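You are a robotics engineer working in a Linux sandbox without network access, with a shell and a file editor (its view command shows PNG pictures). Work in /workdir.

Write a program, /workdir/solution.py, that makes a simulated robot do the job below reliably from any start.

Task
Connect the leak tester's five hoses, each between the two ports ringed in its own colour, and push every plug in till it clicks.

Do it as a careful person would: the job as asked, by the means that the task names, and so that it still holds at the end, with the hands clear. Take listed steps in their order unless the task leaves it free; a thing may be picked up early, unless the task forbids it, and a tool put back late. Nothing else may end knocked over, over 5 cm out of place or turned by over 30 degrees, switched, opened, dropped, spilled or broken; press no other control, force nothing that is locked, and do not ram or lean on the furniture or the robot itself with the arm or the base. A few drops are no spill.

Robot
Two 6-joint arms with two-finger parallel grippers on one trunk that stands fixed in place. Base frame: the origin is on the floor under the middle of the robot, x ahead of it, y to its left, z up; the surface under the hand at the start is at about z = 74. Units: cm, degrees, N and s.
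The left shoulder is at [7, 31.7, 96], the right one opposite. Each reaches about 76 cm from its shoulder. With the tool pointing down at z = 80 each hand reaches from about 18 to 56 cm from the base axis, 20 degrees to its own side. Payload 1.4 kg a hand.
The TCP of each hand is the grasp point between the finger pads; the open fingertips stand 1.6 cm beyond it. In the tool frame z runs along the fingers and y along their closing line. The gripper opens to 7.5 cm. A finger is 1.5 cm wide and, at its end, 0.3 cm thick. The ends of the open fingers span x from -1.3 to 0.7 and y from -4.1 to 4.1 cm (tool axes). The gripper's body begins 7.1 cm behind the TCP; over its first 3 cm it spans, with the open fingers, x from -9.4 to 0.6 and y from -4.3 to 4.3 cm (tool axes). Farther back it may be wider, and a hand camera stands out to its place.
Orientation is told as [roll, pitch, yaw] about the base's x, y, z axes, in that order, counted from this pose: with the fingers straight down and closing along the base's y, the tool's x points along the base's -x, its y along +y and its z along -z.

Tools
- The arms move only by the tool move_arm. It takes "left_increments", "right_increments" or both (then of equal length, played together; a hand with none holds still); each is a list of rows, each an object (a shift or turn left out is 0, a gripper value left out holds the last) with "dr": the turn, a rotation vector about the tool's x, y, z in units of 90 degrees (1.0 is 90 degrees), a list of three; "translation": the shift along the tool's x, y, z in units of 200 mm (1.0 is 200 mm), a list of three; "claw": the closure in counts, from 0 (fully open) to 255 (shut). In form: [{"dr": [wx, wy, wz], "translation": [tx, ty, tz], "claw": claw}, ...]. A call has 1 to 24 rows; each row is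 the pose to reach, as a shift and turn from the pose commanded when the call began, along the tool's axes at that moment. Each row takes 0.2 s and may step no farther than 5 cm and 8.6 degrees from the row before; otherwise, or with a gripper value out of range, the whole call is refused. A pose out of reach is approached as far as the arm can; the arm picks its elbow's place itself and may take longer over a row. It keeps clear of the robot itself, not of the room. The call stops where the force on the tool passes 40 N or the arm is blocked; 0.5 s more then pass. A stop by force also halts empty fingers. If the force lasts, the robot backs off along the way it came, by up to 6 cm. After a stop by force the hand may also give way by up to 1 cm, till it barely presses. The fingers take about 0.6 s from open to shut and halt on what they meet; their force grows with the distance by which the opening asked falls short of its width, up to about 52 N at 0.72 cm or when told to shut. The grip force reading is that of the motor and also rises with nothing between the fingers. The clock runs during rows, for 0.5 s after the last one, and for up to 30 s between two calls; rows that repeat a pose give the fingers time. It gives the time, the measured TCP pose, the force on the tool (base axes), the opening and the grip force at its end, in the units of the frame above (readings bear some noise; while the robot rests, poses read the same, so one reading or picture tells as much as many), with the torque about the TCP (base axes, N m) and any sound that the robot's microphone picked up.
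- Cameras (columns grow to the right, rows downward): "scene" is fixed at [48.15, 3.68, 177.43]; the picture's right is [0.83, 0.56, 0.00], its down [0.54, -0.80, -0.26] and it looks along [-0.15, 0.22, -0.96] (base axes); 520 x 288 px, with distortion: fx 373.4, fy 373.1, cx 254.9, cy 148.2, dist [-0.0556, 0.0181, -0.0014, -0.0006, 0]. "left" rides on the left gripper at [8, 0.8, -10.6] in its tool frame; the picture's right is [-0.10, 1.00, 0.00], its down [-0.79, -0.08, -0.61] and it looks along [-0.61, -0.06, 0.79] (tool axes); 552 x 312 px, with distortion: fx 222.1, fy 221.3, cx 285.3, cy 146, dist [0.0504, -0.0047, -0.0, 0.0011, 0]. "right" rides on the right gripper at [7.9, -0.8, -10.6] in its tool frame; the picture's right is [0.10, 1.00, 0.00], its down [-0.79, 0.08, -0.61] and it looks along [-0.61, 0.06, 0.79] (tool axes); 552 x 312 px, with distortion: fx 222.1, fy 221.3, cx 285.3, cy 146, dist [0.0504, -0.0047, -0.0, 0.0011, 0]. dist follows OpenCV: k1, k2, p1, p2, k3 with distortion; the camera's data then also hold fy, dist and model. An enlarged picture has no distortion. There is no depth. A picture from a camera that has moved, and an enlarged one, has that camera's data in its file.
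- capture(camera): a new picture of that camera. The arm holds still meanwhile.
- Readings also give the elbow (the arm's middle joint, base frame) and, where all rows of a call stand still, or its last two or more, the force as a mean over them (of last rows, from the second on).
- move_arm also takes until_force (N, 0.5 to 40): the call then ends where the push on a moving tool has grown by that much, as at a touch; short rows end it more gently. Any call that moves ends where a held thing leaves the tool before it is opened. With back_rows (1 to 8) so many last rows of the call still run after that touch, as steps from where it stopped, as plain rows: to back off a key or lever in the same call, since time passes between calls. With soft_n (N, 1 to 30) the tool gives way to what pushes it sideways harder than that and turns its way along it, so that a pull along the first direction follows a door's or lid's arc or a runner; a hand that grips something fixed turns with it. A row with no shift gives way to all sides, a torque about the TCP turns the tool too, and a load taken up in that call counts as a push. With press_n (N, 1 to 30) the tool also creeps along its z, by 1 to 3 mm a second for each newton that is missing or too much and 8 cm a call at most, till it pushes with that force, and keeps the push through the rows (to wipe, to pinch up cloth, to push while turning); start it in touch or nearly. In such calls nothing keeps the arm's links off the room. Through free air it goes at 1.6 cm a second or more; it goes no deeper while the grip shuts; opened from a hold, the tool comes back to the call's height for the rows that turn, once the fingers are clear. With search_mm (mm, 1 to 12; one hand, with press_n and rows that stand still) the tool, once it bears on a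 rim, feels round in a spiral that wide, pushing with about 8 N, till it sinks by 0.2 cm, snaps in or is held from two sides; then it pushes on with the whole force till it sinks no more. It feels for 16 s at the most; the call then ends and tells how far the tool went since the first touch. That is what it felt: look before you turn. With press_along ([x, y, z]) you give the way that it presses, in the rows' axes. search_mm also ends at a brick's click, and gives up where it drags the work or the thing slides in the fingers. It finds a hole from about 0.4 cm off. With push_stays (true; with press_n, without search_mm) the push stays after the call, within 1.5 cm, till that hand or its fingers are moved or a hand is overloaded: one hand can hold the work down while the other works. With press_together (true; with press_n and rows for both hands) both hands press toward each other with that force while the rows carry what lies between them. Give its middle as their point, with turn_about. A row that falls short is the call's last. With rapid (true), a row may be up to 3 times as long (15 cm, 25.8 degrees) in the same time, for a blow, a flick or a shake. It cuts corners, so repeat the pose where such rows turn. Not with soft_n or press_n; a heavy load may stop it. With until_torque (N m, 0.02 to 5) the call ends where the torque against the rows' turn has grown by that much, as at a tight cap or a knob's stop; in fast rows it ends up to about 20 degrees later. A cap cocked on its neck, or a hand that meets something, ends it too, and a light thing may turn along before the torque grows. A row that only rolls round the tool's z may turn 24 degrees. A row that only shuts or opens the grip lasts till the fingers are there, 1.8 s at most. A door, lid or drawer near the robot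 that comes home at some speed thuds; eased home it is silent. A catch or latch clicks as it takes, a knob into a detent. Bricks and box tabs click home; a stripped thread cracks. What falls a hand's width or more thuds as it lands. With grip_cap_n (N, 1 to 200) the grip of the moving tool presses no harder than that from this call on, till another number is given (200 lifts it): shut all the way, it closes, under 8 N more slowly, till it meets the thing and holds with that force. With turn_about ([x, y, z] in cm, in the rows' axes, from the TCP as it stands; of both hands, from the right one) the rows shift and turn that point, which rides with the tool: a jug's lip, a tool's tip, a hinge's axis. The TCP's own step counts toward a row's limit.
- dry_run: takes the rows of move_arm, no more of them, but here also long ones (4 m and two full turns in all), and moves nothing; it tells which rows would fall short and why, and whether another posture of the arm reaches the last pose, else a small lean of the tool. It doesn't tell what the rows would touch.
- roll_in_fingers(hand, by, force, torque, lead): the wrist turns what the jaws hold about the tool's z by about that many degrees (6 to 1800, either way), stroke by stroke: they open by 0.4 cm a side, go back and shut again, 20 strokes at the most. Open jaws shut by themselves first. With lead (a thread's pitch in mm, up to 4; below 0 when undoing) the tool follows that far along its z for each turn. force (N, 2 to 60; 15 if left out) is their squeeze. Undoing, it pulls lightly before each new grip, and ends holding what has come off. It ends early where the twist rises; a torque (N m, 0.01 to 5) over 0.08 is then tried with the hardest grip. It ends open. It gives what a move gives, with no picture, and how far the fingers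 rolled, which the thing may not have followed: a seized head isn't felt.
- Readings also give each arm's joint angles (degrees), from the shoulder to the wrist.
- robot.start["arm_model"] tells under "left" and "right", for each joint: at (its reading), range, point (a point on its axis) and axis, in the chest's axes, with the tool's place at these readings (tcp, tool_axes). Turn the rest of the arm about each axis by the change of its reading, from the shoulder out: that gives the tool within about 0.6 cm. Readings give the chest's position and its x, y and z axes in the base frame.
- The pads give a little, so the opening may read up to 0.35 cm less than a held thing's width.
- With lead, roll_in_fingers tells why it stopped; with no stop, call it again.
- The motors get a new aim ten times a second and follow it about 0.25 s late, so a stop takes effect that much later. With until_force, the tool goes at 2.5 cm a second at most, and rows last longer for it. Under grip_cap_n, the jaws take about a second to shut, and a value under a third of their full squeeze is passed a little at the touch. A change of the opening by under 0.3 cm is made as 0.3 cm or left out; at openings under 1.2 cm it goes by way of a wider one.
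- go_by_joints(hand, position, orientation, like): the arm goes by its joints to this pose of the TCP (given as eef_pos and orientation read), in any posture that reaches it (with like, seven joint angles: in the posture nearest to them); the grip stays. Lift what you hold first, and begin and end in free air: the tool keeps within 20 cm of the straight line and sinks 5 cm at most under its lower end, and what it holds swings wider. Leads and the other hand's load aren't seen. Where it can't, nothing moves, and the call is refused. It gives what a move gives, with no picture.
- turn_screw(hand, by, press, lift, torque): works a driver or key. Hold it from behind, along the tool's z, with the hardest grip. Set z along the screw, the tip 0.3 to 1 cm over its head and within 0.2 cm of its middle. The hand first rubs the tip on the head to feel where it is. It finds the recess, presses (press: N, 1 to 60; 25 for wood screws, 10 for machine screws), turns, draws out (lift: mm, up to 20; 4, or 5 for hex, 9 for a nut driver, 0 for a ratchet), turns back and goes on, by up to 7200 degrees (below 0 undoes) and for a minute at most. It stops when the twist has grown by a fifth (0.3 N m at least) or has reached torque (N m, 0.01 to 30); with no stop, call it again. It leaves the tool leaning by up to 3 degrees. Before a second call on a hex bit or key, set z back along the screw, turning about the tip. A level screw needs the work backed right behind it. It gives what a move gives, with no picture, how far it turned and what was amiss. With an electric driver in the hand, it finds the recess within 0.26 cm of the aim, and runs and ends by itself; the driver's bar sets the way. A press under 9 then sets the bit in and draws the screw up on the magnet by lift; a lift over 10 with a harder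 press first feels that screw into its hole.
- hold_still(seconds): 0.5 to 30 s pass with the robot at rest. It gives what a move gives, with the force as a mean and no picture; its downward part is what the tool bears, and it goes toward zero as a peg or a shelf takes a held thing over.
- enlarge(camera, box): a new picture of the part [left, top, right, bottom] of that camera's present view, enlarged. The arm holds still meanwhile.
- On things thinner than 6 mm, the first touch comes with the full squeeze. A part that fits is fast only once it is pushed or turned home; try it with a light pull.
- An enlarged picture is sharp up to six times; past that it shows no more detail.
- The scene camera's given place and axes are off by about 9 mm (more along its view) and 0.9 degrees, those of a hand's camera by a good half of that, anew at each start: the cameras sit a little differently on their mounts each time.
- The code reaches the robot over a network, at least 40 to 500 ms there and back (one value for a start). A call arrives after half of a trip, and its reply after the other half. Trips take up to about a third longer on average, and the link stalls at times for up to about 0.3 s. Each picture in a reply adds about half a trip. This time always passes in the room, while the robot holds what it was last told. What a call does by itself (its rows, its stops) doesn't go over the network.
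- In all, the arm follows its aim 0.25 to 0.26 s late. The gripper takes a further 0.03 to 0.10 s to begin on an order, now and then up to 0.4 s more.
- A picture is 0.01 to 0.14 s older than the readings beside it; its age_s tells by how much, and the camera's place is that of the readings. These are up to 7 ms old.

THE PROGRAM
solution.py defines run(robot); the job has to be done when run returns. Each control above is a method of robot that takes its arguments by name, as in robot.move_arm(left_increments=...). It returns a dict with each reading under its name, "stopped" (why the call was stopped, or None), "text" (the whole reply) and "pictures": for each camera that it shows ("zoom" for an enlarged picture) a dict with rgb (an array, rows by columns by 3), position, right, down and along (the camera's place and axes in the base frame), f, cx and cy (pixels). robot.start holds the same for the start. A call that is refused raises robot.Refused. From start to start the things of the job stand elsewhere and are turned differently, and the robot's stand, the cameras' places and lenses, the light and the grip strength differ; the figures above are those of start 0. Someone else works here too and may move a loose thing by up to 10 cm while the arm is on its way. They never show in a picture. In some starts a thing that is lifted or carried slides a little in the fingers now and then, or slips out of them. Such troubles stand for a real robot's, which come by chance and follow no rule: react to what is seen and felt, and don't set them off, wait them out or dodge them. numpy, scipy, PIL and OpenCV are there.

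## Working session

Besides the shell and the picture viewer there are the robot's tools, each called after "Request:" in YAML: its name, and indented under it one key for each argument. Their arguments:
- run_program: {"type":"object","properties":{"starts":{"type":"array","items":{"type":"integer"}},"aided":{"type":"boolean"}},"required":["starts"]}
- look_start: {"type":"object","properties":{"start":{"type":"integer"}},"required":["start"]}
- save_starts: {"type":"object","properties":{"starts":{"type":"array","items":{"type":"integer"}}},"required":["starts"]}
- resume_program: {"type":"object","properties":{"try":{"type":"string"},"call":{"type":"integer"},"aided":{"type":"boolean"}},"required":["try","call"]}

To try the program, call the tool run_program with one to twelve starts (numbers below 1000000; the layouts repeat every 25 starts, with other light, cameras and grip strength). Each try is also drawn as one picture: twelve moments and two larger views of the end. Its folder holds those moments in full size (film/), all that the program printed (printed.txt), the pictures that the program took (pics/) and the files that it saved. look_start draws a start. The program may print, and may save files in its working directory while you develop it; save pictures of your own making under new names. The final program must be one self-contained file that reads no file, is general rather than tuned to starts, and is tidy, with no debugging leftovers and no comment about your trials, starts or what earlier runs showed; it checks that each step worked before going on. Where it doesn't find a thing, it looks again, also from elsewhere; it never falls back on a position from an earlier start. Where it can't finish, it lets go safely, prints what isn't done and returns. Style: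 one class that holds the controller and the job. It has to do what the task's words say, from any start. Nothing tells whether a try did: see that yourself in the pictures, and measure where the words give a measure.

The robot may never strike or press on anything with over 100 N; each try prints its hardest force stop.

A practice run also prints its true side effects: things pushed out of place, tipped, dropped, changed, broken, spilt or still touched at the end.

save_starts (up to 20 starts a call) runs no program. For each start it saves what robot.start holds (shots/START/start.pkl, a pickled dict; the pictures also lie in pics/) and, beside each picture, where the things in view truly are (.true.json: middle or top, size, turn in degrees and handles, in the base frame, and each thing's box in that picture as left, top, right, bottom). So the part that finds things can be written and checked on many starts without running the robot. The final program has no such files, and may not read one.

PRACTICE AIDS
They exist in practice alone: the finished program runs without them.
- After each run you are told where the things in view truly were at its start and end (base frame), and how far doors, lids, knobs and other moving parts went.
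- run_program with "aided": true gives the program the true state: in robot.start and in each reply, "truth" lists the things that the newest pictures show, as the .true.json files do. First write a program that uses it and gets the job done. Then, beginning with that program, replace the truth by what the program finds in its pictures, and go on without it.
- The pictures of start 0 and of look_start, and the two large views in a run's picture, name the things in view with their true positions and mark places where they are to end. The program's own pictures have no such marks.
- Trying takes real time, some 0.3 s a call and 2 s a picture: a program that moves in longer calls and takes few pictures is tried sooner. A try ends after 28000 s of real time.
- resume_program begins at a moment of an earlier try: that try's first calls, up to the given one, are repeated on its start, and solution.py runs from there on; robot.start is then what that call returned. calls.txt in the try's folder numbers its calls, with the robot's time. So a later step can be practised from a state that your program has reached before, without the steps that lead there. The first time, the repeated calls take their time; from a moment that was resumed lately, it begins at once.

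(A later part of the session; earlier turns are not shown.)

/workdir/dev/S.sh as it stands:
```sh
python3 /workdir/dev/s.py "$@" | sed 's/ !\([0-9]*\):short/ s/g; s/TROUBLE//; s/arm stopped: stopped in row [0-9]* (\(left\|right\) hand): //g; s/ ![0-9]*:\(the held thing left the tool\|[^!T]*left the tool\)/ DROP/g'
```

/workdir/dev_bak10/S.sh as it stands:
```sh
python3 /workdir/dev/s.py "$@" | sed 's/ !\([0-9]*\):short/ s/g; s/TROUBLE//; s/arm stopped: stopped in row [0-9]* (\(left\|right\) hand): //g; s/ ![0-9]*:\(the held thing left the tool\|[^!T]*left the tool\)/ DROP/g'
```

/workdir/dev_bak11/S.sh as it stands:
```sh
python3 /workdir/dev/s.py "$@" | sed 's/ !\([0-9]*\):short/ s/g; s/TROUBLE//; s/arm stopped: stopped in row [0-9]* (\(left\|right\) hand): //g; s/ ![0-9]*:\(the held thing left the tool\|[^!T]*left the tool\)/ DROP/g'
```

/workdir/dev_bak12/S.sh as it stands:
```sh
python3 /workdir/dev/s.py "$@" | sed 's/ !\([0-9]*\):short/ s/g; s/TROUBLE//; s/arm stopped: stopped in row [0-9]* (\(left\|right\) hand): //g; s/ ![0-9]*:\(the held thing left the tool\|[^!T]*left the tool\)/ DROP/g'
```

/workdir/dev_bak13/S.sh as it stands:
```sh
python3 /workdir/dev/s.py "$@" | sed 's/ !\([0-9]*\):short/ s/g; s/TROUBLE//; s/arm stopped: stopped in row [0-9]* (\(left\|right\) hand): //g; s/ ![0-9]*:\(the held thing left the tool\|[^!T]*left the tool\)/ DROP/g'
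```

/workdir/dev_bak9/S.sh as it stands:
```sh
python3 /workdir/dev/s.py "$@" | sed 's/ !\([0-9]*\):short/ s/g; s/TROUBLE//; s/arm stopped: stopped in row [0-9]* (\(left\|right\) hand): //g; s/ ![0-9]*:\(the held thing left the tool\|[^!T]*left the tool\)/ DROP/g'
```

Request:
run_program:
  starts: [152,157,170,158,168,161,150,160,163,172,174,159]
  aided: true

```text
start 152: the program ran to its end; ended at 916 s after 590 calls; force stops 0; side effects: none; picture: runs/042_start152/film.png
truly, at the start (base frame, cm): blue hose middle [51.1, 45.2, 74.4]; blue plug middle [51.8, 61.5, 74.7], turned 178.0 degrees; blue plug middle [50.6, 28.9, 74.7], turned -1.0 degrees; red hose middle [67.5, 36.1, 74.7]; red plug middle [69.6, 52.3, 74.7], turned -13.0 degrees; red plug middle [66.6, 19.8, 74.7], turned -179.0 degrees; white hose middle [67.7, 47.8, 74.4]; white plug middle [61.8, 63.1, 74.7], turned 19.0 degrees; white plug middle [73.5, 32.6, 74.7], turned -159.0 degrees; green hose middle [57.2, 23.4, 74.4]; green plug middle [54.6, 39.5, 74.7], turned 4.0 degrees; green plug middle [61.8, 7.8, 74.7], turned -159.0 degrees; yellow hose middle [61.9, 14.9, 74.4]; yellow plug middle [56.8, 30.4, 74.7], turned -162.0 degrees; hand nut middle [40.8, -29.2, 90.9], turned -90.0 degrees; end collar middle [40.8, -29.2, 88.9], turned -90.0 degrees
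truly, at the end (base frame, cm): blue hose middle [26.6, 24.6, 86.5]; blue plug middle [26.2, 28.6, 79.7], turned -167.0 degrees; blue plug middle [33.7, 21.5, 80.7], turned 177.0 degrees; red hose middle [29.7, 46.3, 89.0]; red plug middle [33.7, 42.5, 80.7], turned 0.0 degrees; red plug middle [26.2, 49.5, 79.7], turned 20.0 degrees; white hose middle [30.8, 27.8, 86.3]; white plug middle [33.7, 35.6, 80.7], turned -12.0 degrees; white plug middle [26.2, 21.5, 79.7], turned -66.0 degrees; green hose middle [27.5, 43.2, 84.8]; green plug middle [33.7, 49.5, 80.7], turned -13.0 degrees; green plug middle [26.2, 35.5, 79.7], turned -44.0 degrees; yellow hose middle [31.6, 35.8, 87.7]; yellow plug middle [33.7, 28.5, 80.7], turned -10.0 degrees; yellow plug middle [26.2, 42.5, 79.7], turned 43.0 degrees; hand nut middle [40.8, -29.2, 90.9], turned -90.0 degrees
Setback: the arm stopped: stopped in row 7 (left hand): the held thing left the tool; the commanded pose is now the measured one
Setback: the arm stopped: stopped in row 5 (left hand): the held thing left the tool; the commanded pose is now the measured one
All ten plugs have clicked home.

start 157: the program ran to its end; ended at 849 s after 483 calls; force stops 0; side effects: none; picture: runs/042_start157/film.png
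truly, at the start (base frame, cm): blue hose middle [58.9, 42.7, 74.4]; blue plug middle [58.8, 59.0, 74.7], turned 1.0 degrees; blue plug middle [58.9, 26.4, 74.7], turned 179.0 degrees; red hose middle [52.3, 51.0, 74.4]; red plug middle [51.3, 67.3, 74.7], turned 4.0 degrees; red plug middle [53.1, 34.7, 74.7], turned -177.0 degrees; white hose middle [64.5, 43.9, 74.4]; white plug middle [63.0, 60.1, 74.7], turned 6.0 degrees; white plug middle [65.9, 27.6, 74.7], turned -179.0 degrees; green hose middle [50.3, 7.0, 74.4]; green plug middle [49.4, 23.3, 74.7], turned 3.0 degrees; green plug middle [51.1, -9.3, 74.7], turned 179.0 degrees; yellow hose middle [56.4, 10.1, 74.4]; yellow plug middle [53.5, 26.2, 74.7], turned 10.0 degrees; yellow plug middle [59.2, -5.9, 74.7], turned -170.0 degrees; leak tester middle [34.4, 35.2, 76.8], turned -87.0 degrees
truly, at the end (base frame, cm): blue hose middle [26.5, 23.8, 84.8]; blue plug middle [25.6, 29.5, 79.7], turned -110.0 degrees; blue plug middle [33.4, 22.9, 80.7], turned 173.0 degrees; red hose middle [29.9, 48.0, 88.7]; red plug middle [24.7, 50.5, 79.7], turned -113.0 degrees; red plug middle [32.4, 43.9, 80.7], turned 174.0 degrees; white hose middle [31.2, 29.6, 87.7]; white plug middle [26.0, 22.6, 79.7], turned 138.0 degrees; white plug middle [32.8, 36.9, 80.7], turned -168.0 degrees; green hose middle [26.5, 44.3, 85.0]; green plug middle [32.1, 50.9, 80.7], turned 11.0 degrees; green plug middle [25.3, 36.5, 79.7], turned -41.0 degrees; yellow hose middle [30.3, 36.8, 86.5]; yellow plug middle [33.1, 29.9, 80.7], turned 14.0 degrees; yellow plug middle [25.0, 43.5, 79.7], turned 25.0 degrees; hand nut middle [35.8, -29.2, 90.9], turned -90.0 degrees
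All ten plugs have clicked home.

start 170: the program ran to its end; ended at 2230 s after 1355 calls; force stops 0; side effects: none; picture: runs/042_start170/film.png
truly, at the start (base frame, cm): blue hose middle [55.0, -8.6, 74.4]; blue plug middle [55.4, 7.7, 74.7], turned -1.0 degrees; blue plug middle [54.6, -24.9, 74.7], turned 178.0 degrees; red hose middle [62.8, -6.6, 74.4]; red plug middle [61.9, -22.8, 74.7], turned 177.0 degrees; white hose middle [75.8, -16.7, 74.4]; white plug middle [74.0, -0.5, 74.7], turned 7.0 degrees; white plug middle [77.7, -32.9, 74.7], turned -178.0 degrees; green hose middle [57.3, -51.9, 74.4]; green plug middle [58.7, -35.7, 74.7], turned -4.0 degrees; green plug middle [55.8, -68.1, 74.7], turned 171.0 degrees; yellow hose middle [62.5, -50.7, 74.4]; yellow plug middle [64.4, -34.5, 74.7], turned -7.0 degrees; yellow plug middle [60.5, -66.9, 74.7], turned 173.0 degrees; leak tester middle [39.7, -28.2, 76.8], turned -90.0 degrees; plunger middle [50.8, 37.3, 80.7], turned -50.0 degrees
truly, at the end (base frame, cm): blue hose middle [33.2, -35.2, 86.9]; blue plug middle [26.8, -33.6, 79.8], turned -108.0 degrees; blue plug middle [34.3, -40.5, 80.8], turned -164.0 degrees; red hose middle [29.6, -16.1, 88.9]; red plug middle [26.5, -12.6, 79.7], turned -135.0 degrees; red plug middle [34.0, -19.5, 80.7], turned -168.0 degrees; white hose middle [57.4, -27.6, 74.6]; white plug middle [68.3, -29.2, 74.7], turned -156.0 degrees; white plug middle [54.4, -39.2, 74.7], turned -147.0 degrees; green hose middle [28.0, -19.0, 85.0]; green plug middle [34.0, -12.5, 80.7], turned -16.0 degrees; green plug middle [26.6, -26.6, 79.7], turned -29.0 degrees; yellow hose middle [32.5, -26.5, 86.4]; yellow plug middle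 [34.3, -33.5, 80.7], turned 8.0 degrees; yellow plug middle [26.6, -19.6, 79.7], turned 67.0 degrees; leak tester middle [35.7, -28.3, 76.8], turned -89.0 degrees
Setback: a plug has been pulled out
Setback: the white plug has moved
Setback: the arm stopped: stopped in row 3 (right hand): the held thing left the tool; the commanded pose is now the measured one
Setback: the arm stopped: stopped in row 4 (right hand): the held thing left the tool; the commanded pose is now the measured one
Setback: the arm stopped: stopped in row 3 (right hand): the held thing left the tool; the commanded pose is now the measured one
Setback: the arm stopped: stopped in row 12 (right hand): the held thing left the tool; the commanded pose is now the measured one
Setback: the arm stopped: stopped in row 12 (right hand): the held thing left the tool; the commanded pose is now the measured one
Setback: the arm stopped: stopped in row 3 (right hand): the held thing left the tool; the commanded pose is now the measured one
Not done: the white plug at the block, the white plug at the manifold

start 158: the program ran to its end; ended at 1841 s after 1171 calls; force stops 0; side effects: leak hose white is still touched; picture: runs/042_start158/film.png
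truly, at the start (base frame, cm): blue hose middle [60.0, -6.2, 74.4]; blue plug middle [60.0, 10.1, 74.7], turned 0.0 degrees; blue plug middle [60.0, -22.5, 74.7], turned 180.0 degrees; red hose middle [63.4, -7.4, 74.4]; red plug middle [63.4, 8.9, 74.7], turned 0.0 degrees; red plug middle [63.4, -23.7, 74.7], turned 180.0 degrees; white hose middle [72.3, -24.1, 74.8]; white plug middle [77.4, -8.8, 74.7], turned -12.0 degrees; white plug middle [64.3, -38.2, 74.7], turned 146.0 degrees; green hose middle [54.4, -46.8, 74.4]; green plug middle [57.4, -30.8, 74.7], turned -11.0 degrees; green plug middle [51.2, -62.8, 74.7], turned 169.0 degrees; yellow hose middle [73.5, -37.5, 74.4]; yellow plug middle [72.6, -21.3, 74.7], turned 7.0 degrees; yellow plug middle [72.3, -53.7, 74.7], turned 171.0 degrees; leak tester middle [42.6, -28.1, 76.9], turned -90.0 degrees
truly, at the end (base frame, cm): blue hose middle [64.8, -30.4, 74.8]; blue plug middle [66.1, -16.9, 74.7], turned -148.0 degrees; blue plug middle [53.1, -36.1, 74.9], turned -117.0 degrees; red hose middle [42.5, -22.6, 80.1]; red plug middle [44.5, -15.1, 76.5], turned -137.0 degrees; red plug middle [37.3, -19.3, 80.7], turned 173.0 degrees; white hose middle [15.5, -42.2, 109.7]; white plug middle [19.9, -40.5, 100.2], turned 109.0 degrees; white plug middle [11.2, -43.6, 101.7], turned -26.0 degrees; green hose middle [37.3, -19.7, 82.5]; green plug middle [37.8, -12.4, 80.8], turned -2.0 degrees; green plug middle [29.6, -25.9, 79.8], turned -132.0 degrees; yellow hose middle [32.4, -26.6, 88.2]; yellow plug middle [36.6, -33.3, 80.7], turned -23.0 degrees; yellow plug middle [29.9, -18.9, 79.7], turned 43.0 degrees; leak tester middle [38.4, -28.2, 76.8], turned -93.0 degrees
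Setback: the yellow hose was missed
Setback: the green plug does not show in the fingers
Setback: the green plug has to be taken anew
Setback: the green plug does not show in the fingers
Setback: the green plug does not show in the fingers
Setback: something keeps the hand off the green plug
Setback: the tip of the green plug passed over the chamber
Setback: the green plug does not show in the fingers
Setback: the green plug does not show in the fingers
Setback: a plug has been pulled out
Setback: the white hose is out of reach
Setback: the blue plug does not show in the fingers
Setback: the blue plug is out of reach
Setback: the blue plug is out of reach
Setback: the arm stopped: stopped in row 2 (right hand): the held thing left the tool; the commanded pose is now the measured one
Setback: no loose plug in sight: red
Not done: the blue plug at the block, the white plug at the block, the red plug at the manifold, the blue plug at the manifold, the white plug at the manifold

start 168: the program ran to its end; ended at 1729 s after 869 calls; force stops 0; side effects: none; picture: runs/042_start168/film.png
truly, at the start (base frame, cm): blue hose middle [60.0, -6.2, 74.4]; blue plug middle [60.0, 10.1, 74.7], turned 0.0 degrees; blue plug middle [60.0, -22.5, 74.7], turned 180.0 degrees; red hose middle [63.4, -7.4, 74.4]; red plug middle [63.4, 8.9, 74.7], turned 0.0 degrees; red plug middle [63.4, -23.7, 74.7], turned 180.0 degrees; white hose middle [68.9, -11.6, 74.4]; white plug middle [69.3, 4.7, 74.7], turned -1.0 degrees; white plug middle [68.4, -27.9, 74.7], turned 174.0 degrees; green hose middle [56.4, -45.9, 74.4]; green plug middle [61.2, -30.3, 74.7], turned -17.0 degrees; green plug middle [51.6, -61.5, 74.7], turned 159.0 degrees; yellow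 hose middle [71.2, -39.2, 74.4]; yellow plug middle [74.8, -23.3, 74.7], turned -13.0 degrees; yellow plug middle [67.6, -55.1, 74.7], turned 167.0 degrees; plunger middle [50.8, 37.3, 80.7], turned -50.0 degrees
truly, at the end (base frame, cm): blue hose middle [32.6, -37.3, 88.6]; blue plug middle [30.6, -33.6, 79.8], turned -128.0 degrees; blue plug middle [38.1, -40.6, 80.7], turned -166.0 degrees; red hose middle [36.2, -14.7, 88.4]; red plug middle [30.4, -12.6, 79.7], turned -118.0 degrees; red plug middle [37.9, -19.5, 80.7], turned -164.0 degrees; white hose middle [36.4, -32.8, 85.2]; white plug middle [30.7, -40.6, 79.7], turned 134.0 degrees; white plug middle [38.0, -26.5, 80.7], turned -172.0 degrees; green hose middle [35.8, -19.9, 86.9]; green plug middle [37.9, -12.5, 80.7], turned 121.0 degrees; green plug middle [30.5, -26.7, 79.7], turned 178.0 degrees; yellow hose middle [34.1, -26.5, 88.4]; yellow plug middle [38.1, -33.6, 80.7], turned 35.0 degrees; yellow plug middle [30.4, -19.7, 79.8], turned 23.0 degrees; plunger middle [50.8, 47.3, 80.7], turned -90.0 degrees
Setback: the arm stopped: stopped in row 3 (right hand): the held thing left the tool; the commanded pose is now the measured one
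Setback: the blue plug was missed
All ten plugs have clicked home.

start 161: the program ran to its end; ended at 994 s after 639 calls; force stops 0; side effects: none; picture: runs/042_start161/film.png
truly, at the start (base frame, cm): blue hose middle [60.0, -6.2, 74.4]; blue plug middle [60.0, 10.1, 74.7], turned 0.0 degrees; blue plug middle [60.0, -22.5, 74.7], turned 180.0 degrees; red hose middle [63.4, -5.3, 74.4]; red plug middle [63.1, 11.0, 74.7], turned 2.0 degrees; red plug middle [63.7, -21.6, 74.7], turned -179.0 degrees; white hose middle [71.8, -9.6, 74.4]; white plug middle [71.9, 6.7, 74.7], turned 0.0 degrees; white plug middle [71.8, -25.9, 74.7], turned 176.0 degrees; green hose middle [56.3, -45.3, 74.4]; green plug middle [60.8, -29.7, 74.7], turned -15.0 degrees; green plug middle [51.8, -61.0, 74.7], turned 164.0 degrees; yellow hose middle [60.7, -53.3, 74.4]; yellow plug middle [65.3, -37.6, 74.7], turned -16.0 degrees; yellow plug middle [56.0, -68.9, 74.7], turned 163.0 degrees; leak tester middle [43.4, -28.6, 76.9], turned -83.0 degrees
truly, at the end (base frame, cm): blue hose middle [35.6, -37.8, 88.6]; blue plug middle [30.2, -34.8, 79.7], turned -136.0 degrees; blue plug middle [37.7, -41.7, 80.7], turned -169.0 degrees; red hose middle [35.3, -16.4, 88.7]; red plug middle [37.5, -20.7, 80.7], turned -168.0 degrees; white hose middle [35.9, -34.6, 87.3]; white plug middle [30.3, -41.7, 79.7], turned 157.0 degrees; white plug middle [37.6, -27.6, 80.8], turned -157.0 degrees; green hose middle [38.0, -20.9, 84.3]; green plug middle [37.5, -13.6, 80.8], turned 11.0 degrees; green plug middle [30.1, -27.7, 79.8], turned -132.0 degrees; yellow hose middle [35.0, -27.5, 85.8]; yellow plug middle [37.7, -34.7, 80.7], turned -10.0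 degrees; yellow plug middle [30.0, -20.7, 79.7], turned 22.0 degrees; leak tester middle [39.1, -29.4, 76.8], turned -89.0 degrees; plunger middle [50.8, 47.3, 80.7], turned -90.0 degrees
Setback: the green plug does not stand up in the fingers
All ten plugs have clicked home.

start 150: the program ran to its end; ended at 851 s after 583 calls; force stops 0; side effects: none; picture: runs/042_start150/film.png
truly, at the start (base frame, cm): blue hose middle [53.2, 45.0, 74.5]; blue plug middle [54.7, 61.2, 74.7], turned -11.0 degrees; blue plug middle [53.2, 28.7, 74.7], turned -177.0 degrees; red hose middle [38.8, 46.3, 74.4]; red plug middle [35.3, 62.2, 74.7], turned 34.0 degrees; red plug middle [42.2, 30.4, 74.7], turned -169.0 degrees; white hose middle [54.0, 53.3, 74.4]; white plug middle [50.6, 69.3, 74.7], turned -170.0 degrees; white plug middle [58.1, 37.5, 74.7], turned 13.0 degrees; green hose middle [39.0, 8.9, 74.4]; green plug middle [45.1, 24.1, 74.7], turned -21.0 degrees; green plug middle [33.0, -6.2, 74.7], turned -18.0 degrees; yellow hose middle [60.9, 25.2, 74.4]; yellow plug middle [65.1, 41.0, 74.7], turned -15.0 degrees; yellow plug middle [56.7, 9.4, 74.7], turned 165.0 degrees; leak tester middle [26.7, 34.2, 76.9], turned -91.0 degrees
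truly, at the end (base frame, cm): blue hose middle [27.3, 27.7, 86.6]; blue plug middle [21.9, 30.0, 79.7], turned 2.0 degrees; blue plug middle [29.5, 23.0, 80.7], turned 80.0 degrees; red hose middle [25.8, 48.5, 88.9]; red plug middle [21.7, 50.9, 79.7], turned 155.0 degrees; red plug middle [29.2, 44.0, 80.7], turned -89.0 degrees; white hose middle [27.7, 30.7, 86.2]; white plug middle [22.0, 23.0, 79.7], turned 124.0 degrees; white plug middle [29.3, 37.1, 80.7], turned -169.0 degrees; green hose middle [23.3, 44.6, 85.4]; green plug middle [29.2, 51.1, 80.7], turned -13.0 degrees; green plug middle [21.8, 36.9, 79.7], turned -51.0 degrees; yellow hose middle [27.1, 37.3, 87.9]; yellow plug middle [29.4, 30.0, 80.7], turned 12.0 degrees; yellow plug middle [21.8, 43.9, 79.7], turned 44.0 degrees; hand nut middle [30.8, -24.2, 90.9], turned -90.0 degrees
All ten plugs have clicked home.

start 160: the program ran to its end; ended at 1886 s after 1376 calls; force stops 0; side effects: leak plug green manifold is still touched; picture: runs/042_start160/film.png
truly, at the start (base frame, cm): blue hose middle [44.1, 55.1, 74.4]; blue plug middle [45.1, 71.3, 74.7], turned -3.0 degrees; blue plug middle [43.0, 38.8, 74.7], turned 176.0 degrees; red hose middle [48.5, 52.7, 74.4]; red plug middle [48.4, 69.0, 74.7], turned 0.0 degrees; red plug middle [48.3, 36.4, 74.7], turned 178.0 degrees; white hose middle [57.4, 47.8, 74.4]; white plug middle [53.1, 63.6, 74.7], turned 16.0 degrees; white plug middle [61.7, 32.1, 74.7], turned -169.0 degrees; green hose middle [53.8, 18.2, 74.4]; green plug middle [54.8, 34.5, 74.7], turned 179.0 degrees; green plug middle [52.8, 2.0, 74.7], turned -1.0 degrees; yellow hose middle [55.9, 18.0, 74.6]; yellow plug middle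 [48.7, 32.4, 74.7], turned 35.0 degrees; yellow plug middle [58.5, 2.2, 74.7], turned -177.0 degrees; worn segment middle [24.8, -12.2, 75.4], turned -55.0 degrees
truly, at the end (base frame, cm): blue hose middle [58.4, 44.6, 75.1]; blue plug middle [66.1, 43.4, 74.7], turned 121.0 degrees; blue plug middle [58.0, 50.0, 74.7], turned 94.0 degrees; red hose middle [46.6, 53.3, 74.4]; red plug middle [48.6, 69.5, 74.7], turned -10.0 degrees; red plug middle [46.3, 37.1, 74.7], turned -178.0 degrees; white hose middle [28.4, 32.2, 87.2]; white plug middle [30.6, 39.4, 80.7], turned -9.0 degrees; white plug middle [23.8, 25.0, 79.7], turned 11.0 degrees; green hose middle [23.2, 47.1, 88.7]; green plug middle [12.4, 37.5, 86.3], turned -37.0 degrees; green plug middle [29.8, 53.3, 80.9], turned -138.0 degrees; yellow hose middle [47.6, 23.2, 74.5]; yellow plug middle [44.7, 39.2, 74.7], turned -172.0 degrees; yellow plug middle [52.3, 7.6, 74.7], turned 17.0 degrees; hand nut middle [30.8, -24.2, 90.9], turned -90.0 degrees
Setback: the blue plug does not show in the fingers
Setback: the blue plug does not show in the fingers
Setback: the arm stopped: stopped in row 5 (left hand): the held thing left the tool; the commanded pose is now the measured one
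Setback: the blue plug was missed
Setback: the blue plug does not show in the fingers
Setback: the blue plug does not show in the fingers
Setback: the blue plug does not show in the fingers
Setback: the blue plug has moved
Setback: the blue plug does not show in the fingers
Setback: the blue plug does not show in the fingers
Setback: the white plug does not show in the fingers
Setback: the white plug does not show in the fingers
Setback: the white plug has moved
Setback: the white plug does not show in the fingers
Setback: the green plug does not show in the fingers
Setback: the green plug does not show in the fingers
Not done: the red plug at the block, the yellow plug at the block, the blue plug at the block, the red plug at the manifold, the yellow plug at the manifold, the green plug at the manifold, the blue plug at the manifold

start 163: the program ran to its end; ended at 828 s after 508 calls; force stops 1, the hardest at 40 N; side effects: none; picture: runs/042_start163/film.png
truly, at the start (base frame, cm): blue hose middle [50.5, 40.6, 74.4]; blue plug middle [50.8, 56.8, 74.7], turned -1.0 degrees; blue plug middle [50.2, 24.2, 74.7], turned 178.0 degrees; red hose middle [63.3, 47.8, 74.4]; red plug middle [57.8, 63.2, 74.7], turned 20.0 degrees; red plug middle [68.8, 32.5, 74.7], turned -161.0 degrees; white hose middle [68.7, 43.6, 74.4]; white plug middle [63.8, 59.2, 74.7], turned 18.0 degrees; white plug middle [73.6, 28.1, 74.7], turned -167.0 degrees; green hose middle [50.5, 0.8, 74.4]; green plug middle [54.6, 16.6, 74.7], turned -14.0 degrees; green plug middle [46.3, -15.0, 74.7], turned 161.0 degrees; yellow hose middle [64.9, 12.8, 74.4]; yellow plug middle [64.3, 29.1, 74.7], turned 2.0 degrees; yellow plug middle [65.5, -3.5, 74.7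], turned -178.0 degrees; leak tester middle [34.5, 36.7, 76.8], turned -90.0 degrees
truly, at the end (base frame, cm): blue hose middle [26.0, 26.1, 85.0]; blue plug middle [25.5, 31.5, 79.7], turned -115.0 degrees; blue plug middle [33.1, 24.5, 80.7], turned -167.0 degrees; red hose middle [27.9, 49.1, 88.9]; red plug middle [32.9, 45.5, 80.7], turned 13.0 degrees; red plug middle [25.4, 52.5, 79.8], turned 40.0 degrees; white hose middle [27.9, 31.4, 87.2]; white plug middle [33.0, 38.5, 80.7], turned 32.0 degrees; white plug middle [25.6, 24.4, 79.7], turned -111.0 degrees; green hose middle [30.9, 45.2, 87.9]; green plug middle [32.9, 52.5, 80.7], turned -10.0 degrees; green plug middle [25.5, 38.5, 79.7], turned -42.0 degrees; yellow hose middle [27.3, 37.8, 86.1]; yellow plug middle [33.0, 31.5, 80.7], turned -25.0 degrees; yellow plug middle [25.4, 45.4, 79.7], turned 45.0 degrees; hand nut middle [40.8, -29.2, 90.9], turned -90.0 degrees
All ten plugs have clicked home.

start 172: the program ran to its end; ended at 875 s after 505 calls; force stops 0; side effects: none; picture: runs/042_start172/film.png
truly, at the start (base frame, cm): blue hose middle [40.5, 54.7, 74.4]; blue plug middle [37.7, 70.8, 74.7], turned 10.0 degrees; blue plug middle [43.1, 38.7, 74.7], turned -171.0 degrees; red hose middle [50.6, 44.0, 74.4]; red plug middle [47.3, 60.0, 74.7], turned 12.0 degrees; red plug middle [53.9, 28.1, 74.7], turned -169.0 degrees; white hose middle [57.0, 51.8, 74.4]; white plug middle [56.1, 68.1, 74.7], turned 4.0 degrees; white plug middle [57.9, 35.5, 74.7], turned 179.0 degrees; green hose middle [40.9, 8.4, 74.4]; green plug middle [44.5, 24.3, 74.7], turned -12.0 degrees; green plug middle [37.3, -7.5, 74.7], turned 163.0 degrees; yellow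 hose middle [46.5, 19.7, 74.4]; yellow plug middle [49.8, 35.6, 74.7], turned -11.0 degrees; yellow plug middle [43.2, 3.7, 74.7], turned 168.0 degrees; worn segment middle [24.8, -12.2, 75.4], turned -55.0 degrees
truly, at the end (base frame, cm): blue hose middle [28.3, 24.2, 88.7]; blue plug middle [23.3, 26.8, 79.7], turned -113.0 degrees; red hose middle [28.4, 45.2, 88.5]; red plug middle [22.9, 47.8, 79.7], turned -98.0 degrees; red plug middle [30.5, 40.9, 80.7], turned 176.0 degrees; white hose middle [28.6, 27.1, 86.0]; white plug middle [23.5, 19.8, 79.7], turned 137.0 degrees; white plug middle [30.7, 34.0, 80.7], turned -168.0 degrees; green hose middle [28.4, 41.0, 86.8]; green plug middle [30.4, 48.0, 80.7], turned -11.0 degrees; green plug middle [23.2, 33.8, 79.7], turned -43.0 degrees; yellow hose middle [25.1, 32.8, 85.1]; yellow plug middle [30.8, 26.9, 80.7], turned -127.0 degrees; yellow plug middle [23.0, 40.8, 79.7], turned -175.0 degrees; segment middle [30.8, -24.2, 86.7], turned -90.0 degrees; segment middle [30.8, -24.2, 83.9], turned -90.0 degrees
All ten plugs have clicked home.

start 174: the program ran to its end; ended at 1987 s after 1340 calls; force stops 0; side effects: none; picture: runs/042_start174/film.png
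truly, at the start (base frame, cm): blue hose middle [42.2, 53.6, 74.5]; blue plug middle [41.6, 69.9, 74.7], turned 2.0 degrees; blue plug middle [43.2, 37.4, 74.7], turned -172.0 degrees; red hose middle [40.7, 57.7, 74.6]; red plug middle [34.3, 72.7, 74.7], turned 19.0 degrees; red plug middle [48.6, 43.5, 74.7], turned -145.0 degrees; white hose middle [55.0, 52.6, 74.4]; white plug middle [58.2, 68.6, 74.7], turned -10.0 degrees; white plug middle [51.9, 36.6, 74.7], turned -8.0 degrees; green hose middle [40.4, 10.4, 74.4]; green plug middle [44.0, 26.3, 74.7], turned -12.0 degrees; green plug middle [36.9, -5.5, 74.7], turned 163.0 degrees; yellow hose middle [57.6, 17.8, 74.4]; yellow plug middle [57.7, 34.1, 74.7], turned 0.0 degrees; yellow plug middle [57.4, 1.5, 74.7], turned 179.0 degrees; leak tester middle [25.7, 35.4, 76.8], turned -86.0 degrees
truly, at the end (base frame, cm): blue hose middle [25.1, 26.7, 88.9]; blue plug middle [21.4, 30.1, 79.7], turned -134.0 degrees; blue plug middle [29.1, 23.3, 80.7], turned 179.0 degrees; red hose middle [25.5, 48.4, 88.7]; red plug middle [20.7, 51.1, 79.7], turned -87.0 degrees; red plug middle [28.3, 44.3, 80.7], turned 149.0 degrees; white hose middle [35.8, 41.2, 83.4]; white plug middle [28.6, 37.3, 80.7], turned 16.0 degrees; white plug middle [36.6, 40.0, 76.0], turned -69.0 degrees; green hose middle [22.3, 44.8, 85.4]; green plug middle [28.2, 51.3, 80.7], turned -13.0 degrees; green plug middle [21.1, 37.0, 79.7], turned -73.0 degrees; yellow hose middle [26.6, 36.9, 85.1]; yellow plug middle [28.9, 30.3, 80.7], turned -6.0 degrees; yellow plug middle [20.9, 44.1, 79.7], turned 47.0 degrees; end collar middle [30.8, -24.2, 88.9], turned -90.0 degrees
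Setback: a plug has been pulled out
Setback: the white plug is out of reach
Setback: the white plug was lost from sight
Setback: the white plug was missed
Setback: the white plug was missed
Setback: the white plug is out of reach
Setback: the white plug is out of reach
Setback: the arm stopped: stopped in row 3 (left hand): the held thing left the tool; the commanded pose is now the measured one
Setback: the white plug has moved
Setback: the white plug was missed
Setback: the white plug is out of reach
Setback: the white plug has moved
Setback: the white plug was lost from sight
Setback: the white plug is out of reach
Setback: the arm stopped: stopped in row 1 (left hand): the held thing left the tool; the commanded pose is now the measured one
Setback: the white plug was lost from sight
Not done: the white plug at the manifold

start 159: the program ran to its end; ended at 946 s after 536 calls; force stops 0; side effects: none; picture: runs/042_start159/film.png
truly, at the start (base frame, cm): blue hose middle [54.3, 55.4, 74.4]; blue plug middle [54.3, 71.7, 74.7], turned 0.0 degrees; blue plug middle [54.2, 39.1, 74.7], turned 179.0 degrees; red hose middle [59.4, 39.5, 75.2]; red plug middle [50.6, 52.6, 75.8], turned 71.0 degrees; red plug middle [63.9, 24.1, 74.8], turned -152.0 degrees; white hose middle [63.6, 53.8, 74.7]; white plug middle [64.9, 70.0, 74.7], turned -6.0 degrees; white plug middle [61.5, 37.6, 74.7], turned 174.0 degrees; green hose middle [54.4, 15.9, 74.4]; green plug middle [55.7, 32.2, 74.7], turned -4.0 degrees; green plug middle [53.2, -0.3, 74.7], turned 171.0 degrees; yellow hose middle [58.9, 13.3, 74.4]; yellow plug middle [60.4, 29.5, 74.7], turned -5.0 degrees; yellow plug middle [57.3, -3.0, 74.7], turned 174.0 degrees; hand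 nut middle [40.8, -24.2, 90.9], turned -90.0 degrees
truly, at the end (base frame, cm): blue hose middle [25.1, 31.1, 84.3]; blue plug middle [24.6, 36.4, 79.7], turned -132.0 degrees; blue plug middle [32.6, 29.9, 80.7], turned -164.0 degrees; red hose middle [28.8, 55.1, 88.4]; red plug middle [23.1, 57.3, 79.7], turned -88.0 degrees; red plug middle [31.0, 50.8, 80.7], turned 173.0 degrees; white hose middle [29.9, 36.9, 86.2]; white plug middle [25.1, 29.4, 79.7], turned 156.0 degrees; white plug middle [31.6, 43.9, 80.7], turned -165.0 degrees; green hose middle [25.5, 51.2, 85.7]; green plug middle [30.6, 57.9, 80.7], turned -3.0 degrees; green plug middle [24.1, 43.3, 79.7], turned -63.0 degrees; yellow hose middle [29.7, 43.9, 87.5]; yellow plug middle [32.1, 36.9, 80.7], turned -5.0 degrees; yellow plug middle [23.6, 50.3, 79.7], turned 26.0 degrees; leak tester middle [33.2, 42.2, 76.8], turned -86.0 degrees
All ten plugs have clicked home.
```

```bash
cd /workdir; sh dev/S.sh '042_start160' 0 700 | cut -c1-260; sh dev/S.sh '042_start158' 0 900| cut -c1-260
```

```text
#### 042_start160 wall 0.65 73.0 -3 under 0 band 44.8 {'blue': 60} pinch blue [25.83 9.37 -4.2 ] 0 aside 0.48 [-0.05 0. -0.27] shift [2.29 0. 0. ] pinched 0.46 dragged [-0.2 0.1 0.02] band 44.8 {'blue': 13} pinch blue [25.96 2.37 -4.2 ] 0 aside -0.21 [-0.09 -0
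88(0) B[30,-0 h-80 d0] φ54? C0.5 C C φ16? φ17? ring(0.8,-0.1,-0.2) φ17? ring(0.8,-0.1,-0.2) φ20? ring(0.8,-0.1,-0.2) F F φ29~ approach 30 -35 0 0.2 φ29 ring(0.8,-0.0,-0.2) x OK21
152(1) B[28,-9 h67 d19] F F φ-18? approach 30 0 3 1.2 φ-11? approach 30 0 3 1.2 φ30? approach 30 25 0 0.5 φ-19? F F φ-23? approach 30 0 3 1.2 φ-20? F F φ-24? approach 30 0 3 1.2 φ-21? T225:blue does not show in fingers
232(1) B[29,-13 h50 d56] c4 F0.7 F0.5 F0.4 F F φ0? approach 30 0 3 1.2 φ10? approach 30 0 3 1.2 φ-18? noring approach 30 30 0 0.8 φ-4? F F φ-16? approach 30 0 3 1.2 φ56? F F φ-16? approach 30 0 3 1.2 φ-16? T312:blue does not show in fingers
319(1) B[25,-12 h-67 d32] DROP T332:he
337(1) B[24,-12 h52 d32] hov1.3(0.3,0.8) T346:blue was missed
350(1) B[24,-12 h-70 d37] F F φ1? approach 30 0 3 1.2 φ10? approach 30 0 3 1.2 φ11? approach 30 30 0 0.8 φ-9? F F0.5 F φ0? approach 30 0 3 1.2 φ-7? F0.5 F0.5 F0.4 F F0.5 F0.5 F φ-10? approach 30 0 3 1.2 φ-10? T431:blue does not show in fingers
438(1) anew blue (1, 0) unplug 8 [0.06 0.07 0.33] {'snap'} !447:heard: pop unplug 14 [ 1.51 -0.39 2.25] {'pop'} φ10 ring(0.7,-0.1,-0.2) x g-0.4 x OK21
481(1) B[24,-10 h-68 d53] hov1.5(-0.3,-0.6) F F0.5 F F φ-3? approach 30 0 3 1.2 φ-1? approach 30 0 3 1.2 φ6? approach 30 30 0 0.8 φ-3? F F0.5 F φ9? approach 30 0 3 1.2 φ-12? F0.6 F0.5 F0.4 F F0.4 F φ15? approach 30 0 3 1.2 φ14? T565:blue does not show in finge
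572(1) B[27,-13 h-2 d65] hov0.7(0.5,-0.3) c6 F F φ22? approach 30 0 3 1.2 φ-6? approach 30 0 3 1.2 φ24? approach 30 30 0 0.8 φ-8? F F0.5 F φ18? approach 30 0 3 1.2 φ-7? F F0.5 F0.4 F φ40? approach 30 0 3 1.2 φ7? T651:blue does not show in fingers
658(1) B[26,-12 h-34 d58] hov0.8(0.3,-1.2) c5 T664:blue has moved
669(1) B[25,-12 h-49 d56] F F0.9 F0.9 F0.8 F0.7 φ-1? approach 30 0 3 1.2 φ-16? approach 30 0 3 1.2
#### 042_start158 follow(-2.4,0.5,-6.9) follow(-1.8,-0.3,4.4) wall 0.54 87.1 3 strays [(67, 'yellow')] roll [44.29 -1.59 -4.2 ] 67.5 5 strays [(61, 'yellow')] pinch yellow [38.1 -3.29 -4.2 ] 20 aside -0.2 [-0.04 0.06 -0.05] shift [-6.5 0.13 0. ] pinched 0.0 T8
93(0) G[28,-4 h79 d0] at(-0.1,-0.2,0.6) φ60? C C φ8? φ21? φ8? φ6? F F φ33 φ36 s s s X31(-0.1,0.0,-0.7) g0.8 φ13 x x x x x x x φ35 s !214:heard: snap OK31
219(1) G[29,7 h-66 d46] c4 F F φ2~ φ-18? X31(-0.4,-0.4,-1.5) g0.8 φ-5~ φ-12? F F φ5? φ-11? F F φ1? φ5? φ38? T278:green does not show in fingers
285(1) !286:heard: thud G[23,17 h93 d10] c6 T296:green has to be taken anew
301(1) G[29,14 h61 d34] hov0.9(-0.1,0.1) c5 F F φ4? φ56? φ57? φ-14? F F0.4 F φ7? φ-0? F F0.5 F0.5 F φ5? φ-11? T349:green does not show in fingers
356(1) G[29,12 h52 d34] c5 F F φ0? φ0? φ8? φ0? F F φ8? φ3? F F0.5 F0.4 F φ-8? φ1? T402:green does not show in fingers
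409(1) G[24,12 h73 d15] back(-0.1,-0.1,0.7) at(-0.2,0.1,-0.7) T419:something keeps hand off green plug
423(1) anew green (1, 4) unplug 8 [0.05 0.06 0.25] set() !431:heard: pop unplug 14 [1.28 0.9 3.21] {'pop'} φ11 x x x OK21
467(1) G[26,14 h71 d5] F0.5 F F-1.1 T487:tip of green passed over chamber
492(1) !493:heard: thud G[30,15 h53 d15] F0.6 F F φ1? φ6? φ-10? φ-2? F F0.4 F φ-1? φ-6? F F0.6 F0.4 F φ3? φ-6? T545:green does not show in fingers
552(1) !553:heard: thud G[29,14 h56 d14] F0.5 F F φ-6? φ0? φ-2? φ8? F F0.6 F0.6 F0.4 F φ19? φ-9? F F0.4 F φ22? φ8? T606:green does not show in fingers
613(1) !614:heard: thud G[24,5 h52 d22] hov1.5(-0.6,0.1) F F0.5 F0.4 F φ1~ φ-17? OK21 strays []
651(2) W[34,-14 h-95 d0] c8 φ63? C C φ-8? φ19~ OK21
692(3) W[32,2 h8 d20] hov1.1(0.8,-0.1) F0.4 F F0.7 F0.5 F φ19? φ26? φ32? φ40? F F φ36? !730:heard: pop φ27? T730:a has been pulled out
737(3) seats [((1, 2), 0.82)] seats [] seats [] seats [] W[20,2 h-94 d58] T755:white hose is out of reach
762(2) B[24,4 h-99 d0] c4 φ62? C C φ7? φ-11? φ8? φ26? F F φ48? φ48~ C C φ27? φ25? φ25 x OK21
836(3) B[29,-14 h-41 d40] c5 F F0.4 F φ-14? φ-19? φ46? φ-18? F F0.4 F φ12? φ22? F F φ34? φ5? T885:blue does not show in fingers
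892(3) B[22,-10 h128 d42] T898:blue is out of reach
```

```bash
cd /workdir; sh dev/S.sh '042_start170' | cut -c1-260; sh dev/S.sh '042_start174' 400 | cut -c1-260
```

```text
#### 042_start170 follow(-2.4,-0.6,5.7) follow(-1.8,0.5,-4.7) wall 0.49 84.9 -3 strays [(68, 'white')] roll [51.26 -3.96 -4.2 ] 69.8 3 strays [(66, 'white')] roll [46.09 23.83 -4.2 ] 70.3 2 strays [(64, 'white')] roll [43.65 23.23 -4.2 ] 67.9 5 strays [(64, 'w
106(0) B[28,2 h-91 d0] φ61 C C φ19 φ-0? ring(0.6,-0.1,-0.2) OK21
146(1) B[32,-11 h0 d30] F0.7 F F φ2 φ4~ x g0.3 OK31 strays []
195(2) G[30,-9 h95 d0] c3 φ70 C C φ-5? φ9 x OK21
242(3) G[31,11 h-12 d36] c4 F0.5 F F φ10 φ13~ x g0.5 x g0.6 φ7? φ8~ OK26 strays []
306(4) Y[32,-8 h91 d1] φ67 C C φ3~ φ3? x x x x x x x φ6 x g-0.7 x x x x x x φ27? x x x x x x x φ-17? x x x x x x x φ-3? x x x x x x x φ27 OK21
611(5) Y[31,-10 h-26 d28] F0.5 F F φ4 φ3 OK21 strays []
649(6) W[34,-8 h-100 d0] c5 at(-0.0,0.2,0.5) φ67? C C φ-11? φ12? x g-0.3 OK21
702(7) W[33,2 h-6 d19] F F φ0? !728:heard: pop φ35? T728:a has been pulled out
735(7) seats [((1, 2), 0.93)] seats [] seats [] seats [] seats [] W[22,0 h-153 d90] hov0.2(-0.6,-0.0) T755:white has moved
760(6) R[31,5 h-106 d0] c6 at(0.1,0.2,0.5) φ77 C C φ17 φ17 OK21
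807(7) R[31,11 h3 d35] c5 F0.8 F0.7 F0.6 F-0.7 F φ13 φ15? x g0.5 OK31 strays []
859(8) W[28,-9 h-56 d18] laid out [ 28.7 -13.72 -1.42]
882(8) W[29,-13 h-77 d2] at(-0.1,0.4,0.5) φ62? C C0.7 C0.6 C0.6 DROP T902:h
907(8) W[32,-4 h5 d-6] laid out [ 28.63 -13.84 -1.37]
940(8) W[30,-15 h-69 d0] c6 rg-0.7 φ64? C C0.8 C0.8 C0.7 C0.6 φ44? φ45? C DROP T982:h
987(8) W[25,3 h-155 d-5] rg-0.6 φ70? C C0.5 DROP T1015:h
1020(8) W[29,-2 h3 d0] laid out [ 28.79 -13.62 -1.23]
1049(8) W[30,-16 h-167 d0] pinch white [ 33.3 -14.15 -4.2 ] 15 aside -0.02 [-0.12 -0.06 -0.33] shift [-3.86 3.18 0. ] pinched 0.46 dragged [0.17 0. 0.34]
1067(8) W[26,-12 h-174 d0] rg-0.6 φ64? C DROP T1103:
1108(8) W[33,10 h-13 d0] laid out [ 28.89 -13.77 -1.25]
1138(8) W[28,-13 h-126 d0] pinch white [30.81 -8.33 -4.2 ] 0 aside -0.13 [-0.17 -0. -0.52] shift [ 5. -0.04 0. ] pinched 0.42 dragged [-0.07 -0.03 -0.09]
1158(8) W[33,-13 h-129 d-3] rg-0.7 φ76~ C DROP T1190:
1195(8) W[32,6 h-155 d-2] rg-0.6 φ35? C C0.8 C0.7 DROP T1232:h
1237(8) W[36,-12 h40 d6] laid out [ 28.74 -13.64 -1.42]
1269(8) W[29,-13 h-77 d0] pinch white [28.82 -5.49 -4.2 ] 0 aside 0.33 [-0.15 0.12 -0.37] shift [ 5. -0.04 0. ] pinched 0.45 dragged [ 0.05 -0.08 -0.03]
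1285(8) W[32,-13 h-75 d14] pinch white [31.48 -9.54 -4.2 ] 0 aside 0.31 [ 0.03 -0.06 -0.49] shift [-5. 0.04 0. ] pinched 0.43 dragged [-0.06 -0.01 -0.02]
1313(8) W[27,-13 h-92 d0] pinch white [26.38 -9.12 -4.2 ] 0 aside 0.35 [-0.3 0.18 -0.43] shift [ 5. -0.04 0. ] pinched 0.46 dragged [0.08 0.05 0.04]
1334(8) W[30,-13 h-83 d0] pinch white [32.34 -0.54 -4.2 ] 0 aside 0.28 [-0.23 0.1 -0.59] shift [-5. 0.04 0. ] pinched 0.45 dragged [0.08 0.13 0.2 ] END 8 2229.9
#### 042_start174 W[20,17 h11 d19] T412:white is out of reach
417(3) T437:white was lost from sight
442(3) W[21,-10 h-44 d3] hov1.1(-0.1,-0.3) c5 T470:white was missed
474(3) anew white (1, 2) unplug 8 [ 0.07 -0.08 0.34] {'snap'} !483:heard: pop unplug 14 [1.53 0.46 2.15] {'pop'} φ12 x OK21
507(3) W[21,2 h64 d-26] hov0.7(0.3,0.6) T517:white was missed
521(3) W[22,-9 h78 d19] T526:white is out of reach
531(3) W[21,-9 h-17 d10] T545:white is out of reach
550(3) anew white (1, 2) unplug 8 [-0.02 0.07 0.35] {'snap'} !559:heard: pop unplug 14 [1.45 0.47 2.06] {'pop'} laid out [29.12 20.2 -0.62]
564(2) Y[36,-4 h81 d1] φ63 C C φ15 φ14 OK21
603(3) Y[32,-13 h-8 d25] F F φ6 approach 30 0 3 0.7 φ7 x OK21 strays []
650(4) R[28,4 h-82 d0] φ63 C C φ18 φ18 OK21
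687(5) R[30,13 h10 d38] c4 F F0.4 F φ4 φ4 x OK21 strays []
728(6) W[23,-4 h-131 d7] φ76? C2.1 C2.0 C2.0 C1.9 C1.8 C1.6 DROP T756:he
761(6) B[30,-0 h-71 d0] φ72 C C φ7 φ8 OK21
799(7) B[33,-11 h10 d22] F F φ10 approach 30 0 6 2.4 φ12 x g0.7 x x g-0.6 approach 30 0 6 2.4 φ9 x g0.3 x g-0.5 approach 30 15 6 2.4 φ9 x x g-0.5 approach 30 -5 3 1.0 φ10 OK21 strays []
954(8) W[26,-2 h-45 d12] laid out [29.03 13.83 -1.06]
975(8) W[30,14 h139 d4] c4 φ65 C C0.5 C0.4 C φ19 φ19~ x g-0.5 x OK21
1031(9) W[21,1 h77 d-16] hov0.8(-1.2,-0.0) T1037:white has moved
1042(9) W[22,-11 h-55 d50] hov1.0(-0.1,0.6) c10 T1075:white was missed
1079(9) W[22,-13 h-84 d7] T1084:white is out of reach
1089(9) anew white (1, 2) unplug 8 [0.11 0.04 0.36] {'snap'} !1100:heard: pop unplug 14 [1.55 0.38 2.16] {'pop'} φ10~ x g0.5 x OK21
1131(9) W[21,5 h82 d28] hov0.6(-0.3,-1.1) T1137:white has moved
1142(9) T1167:white was lost from sight
1172(9) W[22,-2 h54 d55] T1191:white is out of reach
1196(9) anew white (1, 2) !1206:heard: pop unplug 8 [0.17 0.01 1.17] {'pop'} laid out [28.67 14.01 -0.87]
1211(8) W[28,11 h-95 d0] c4 φ66~ C C0.7 C0.6 C0.6 C0.4 φ46 C C0.4 C DROP T1243:he
1248(8) W[33,2 h-50 d0] φ69~ C C φ-20? φ23? φ19? φ-13? F F φ29 φ29~ OK21
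1307(9) T1335:white was lost from sight END 9 1987.2
```

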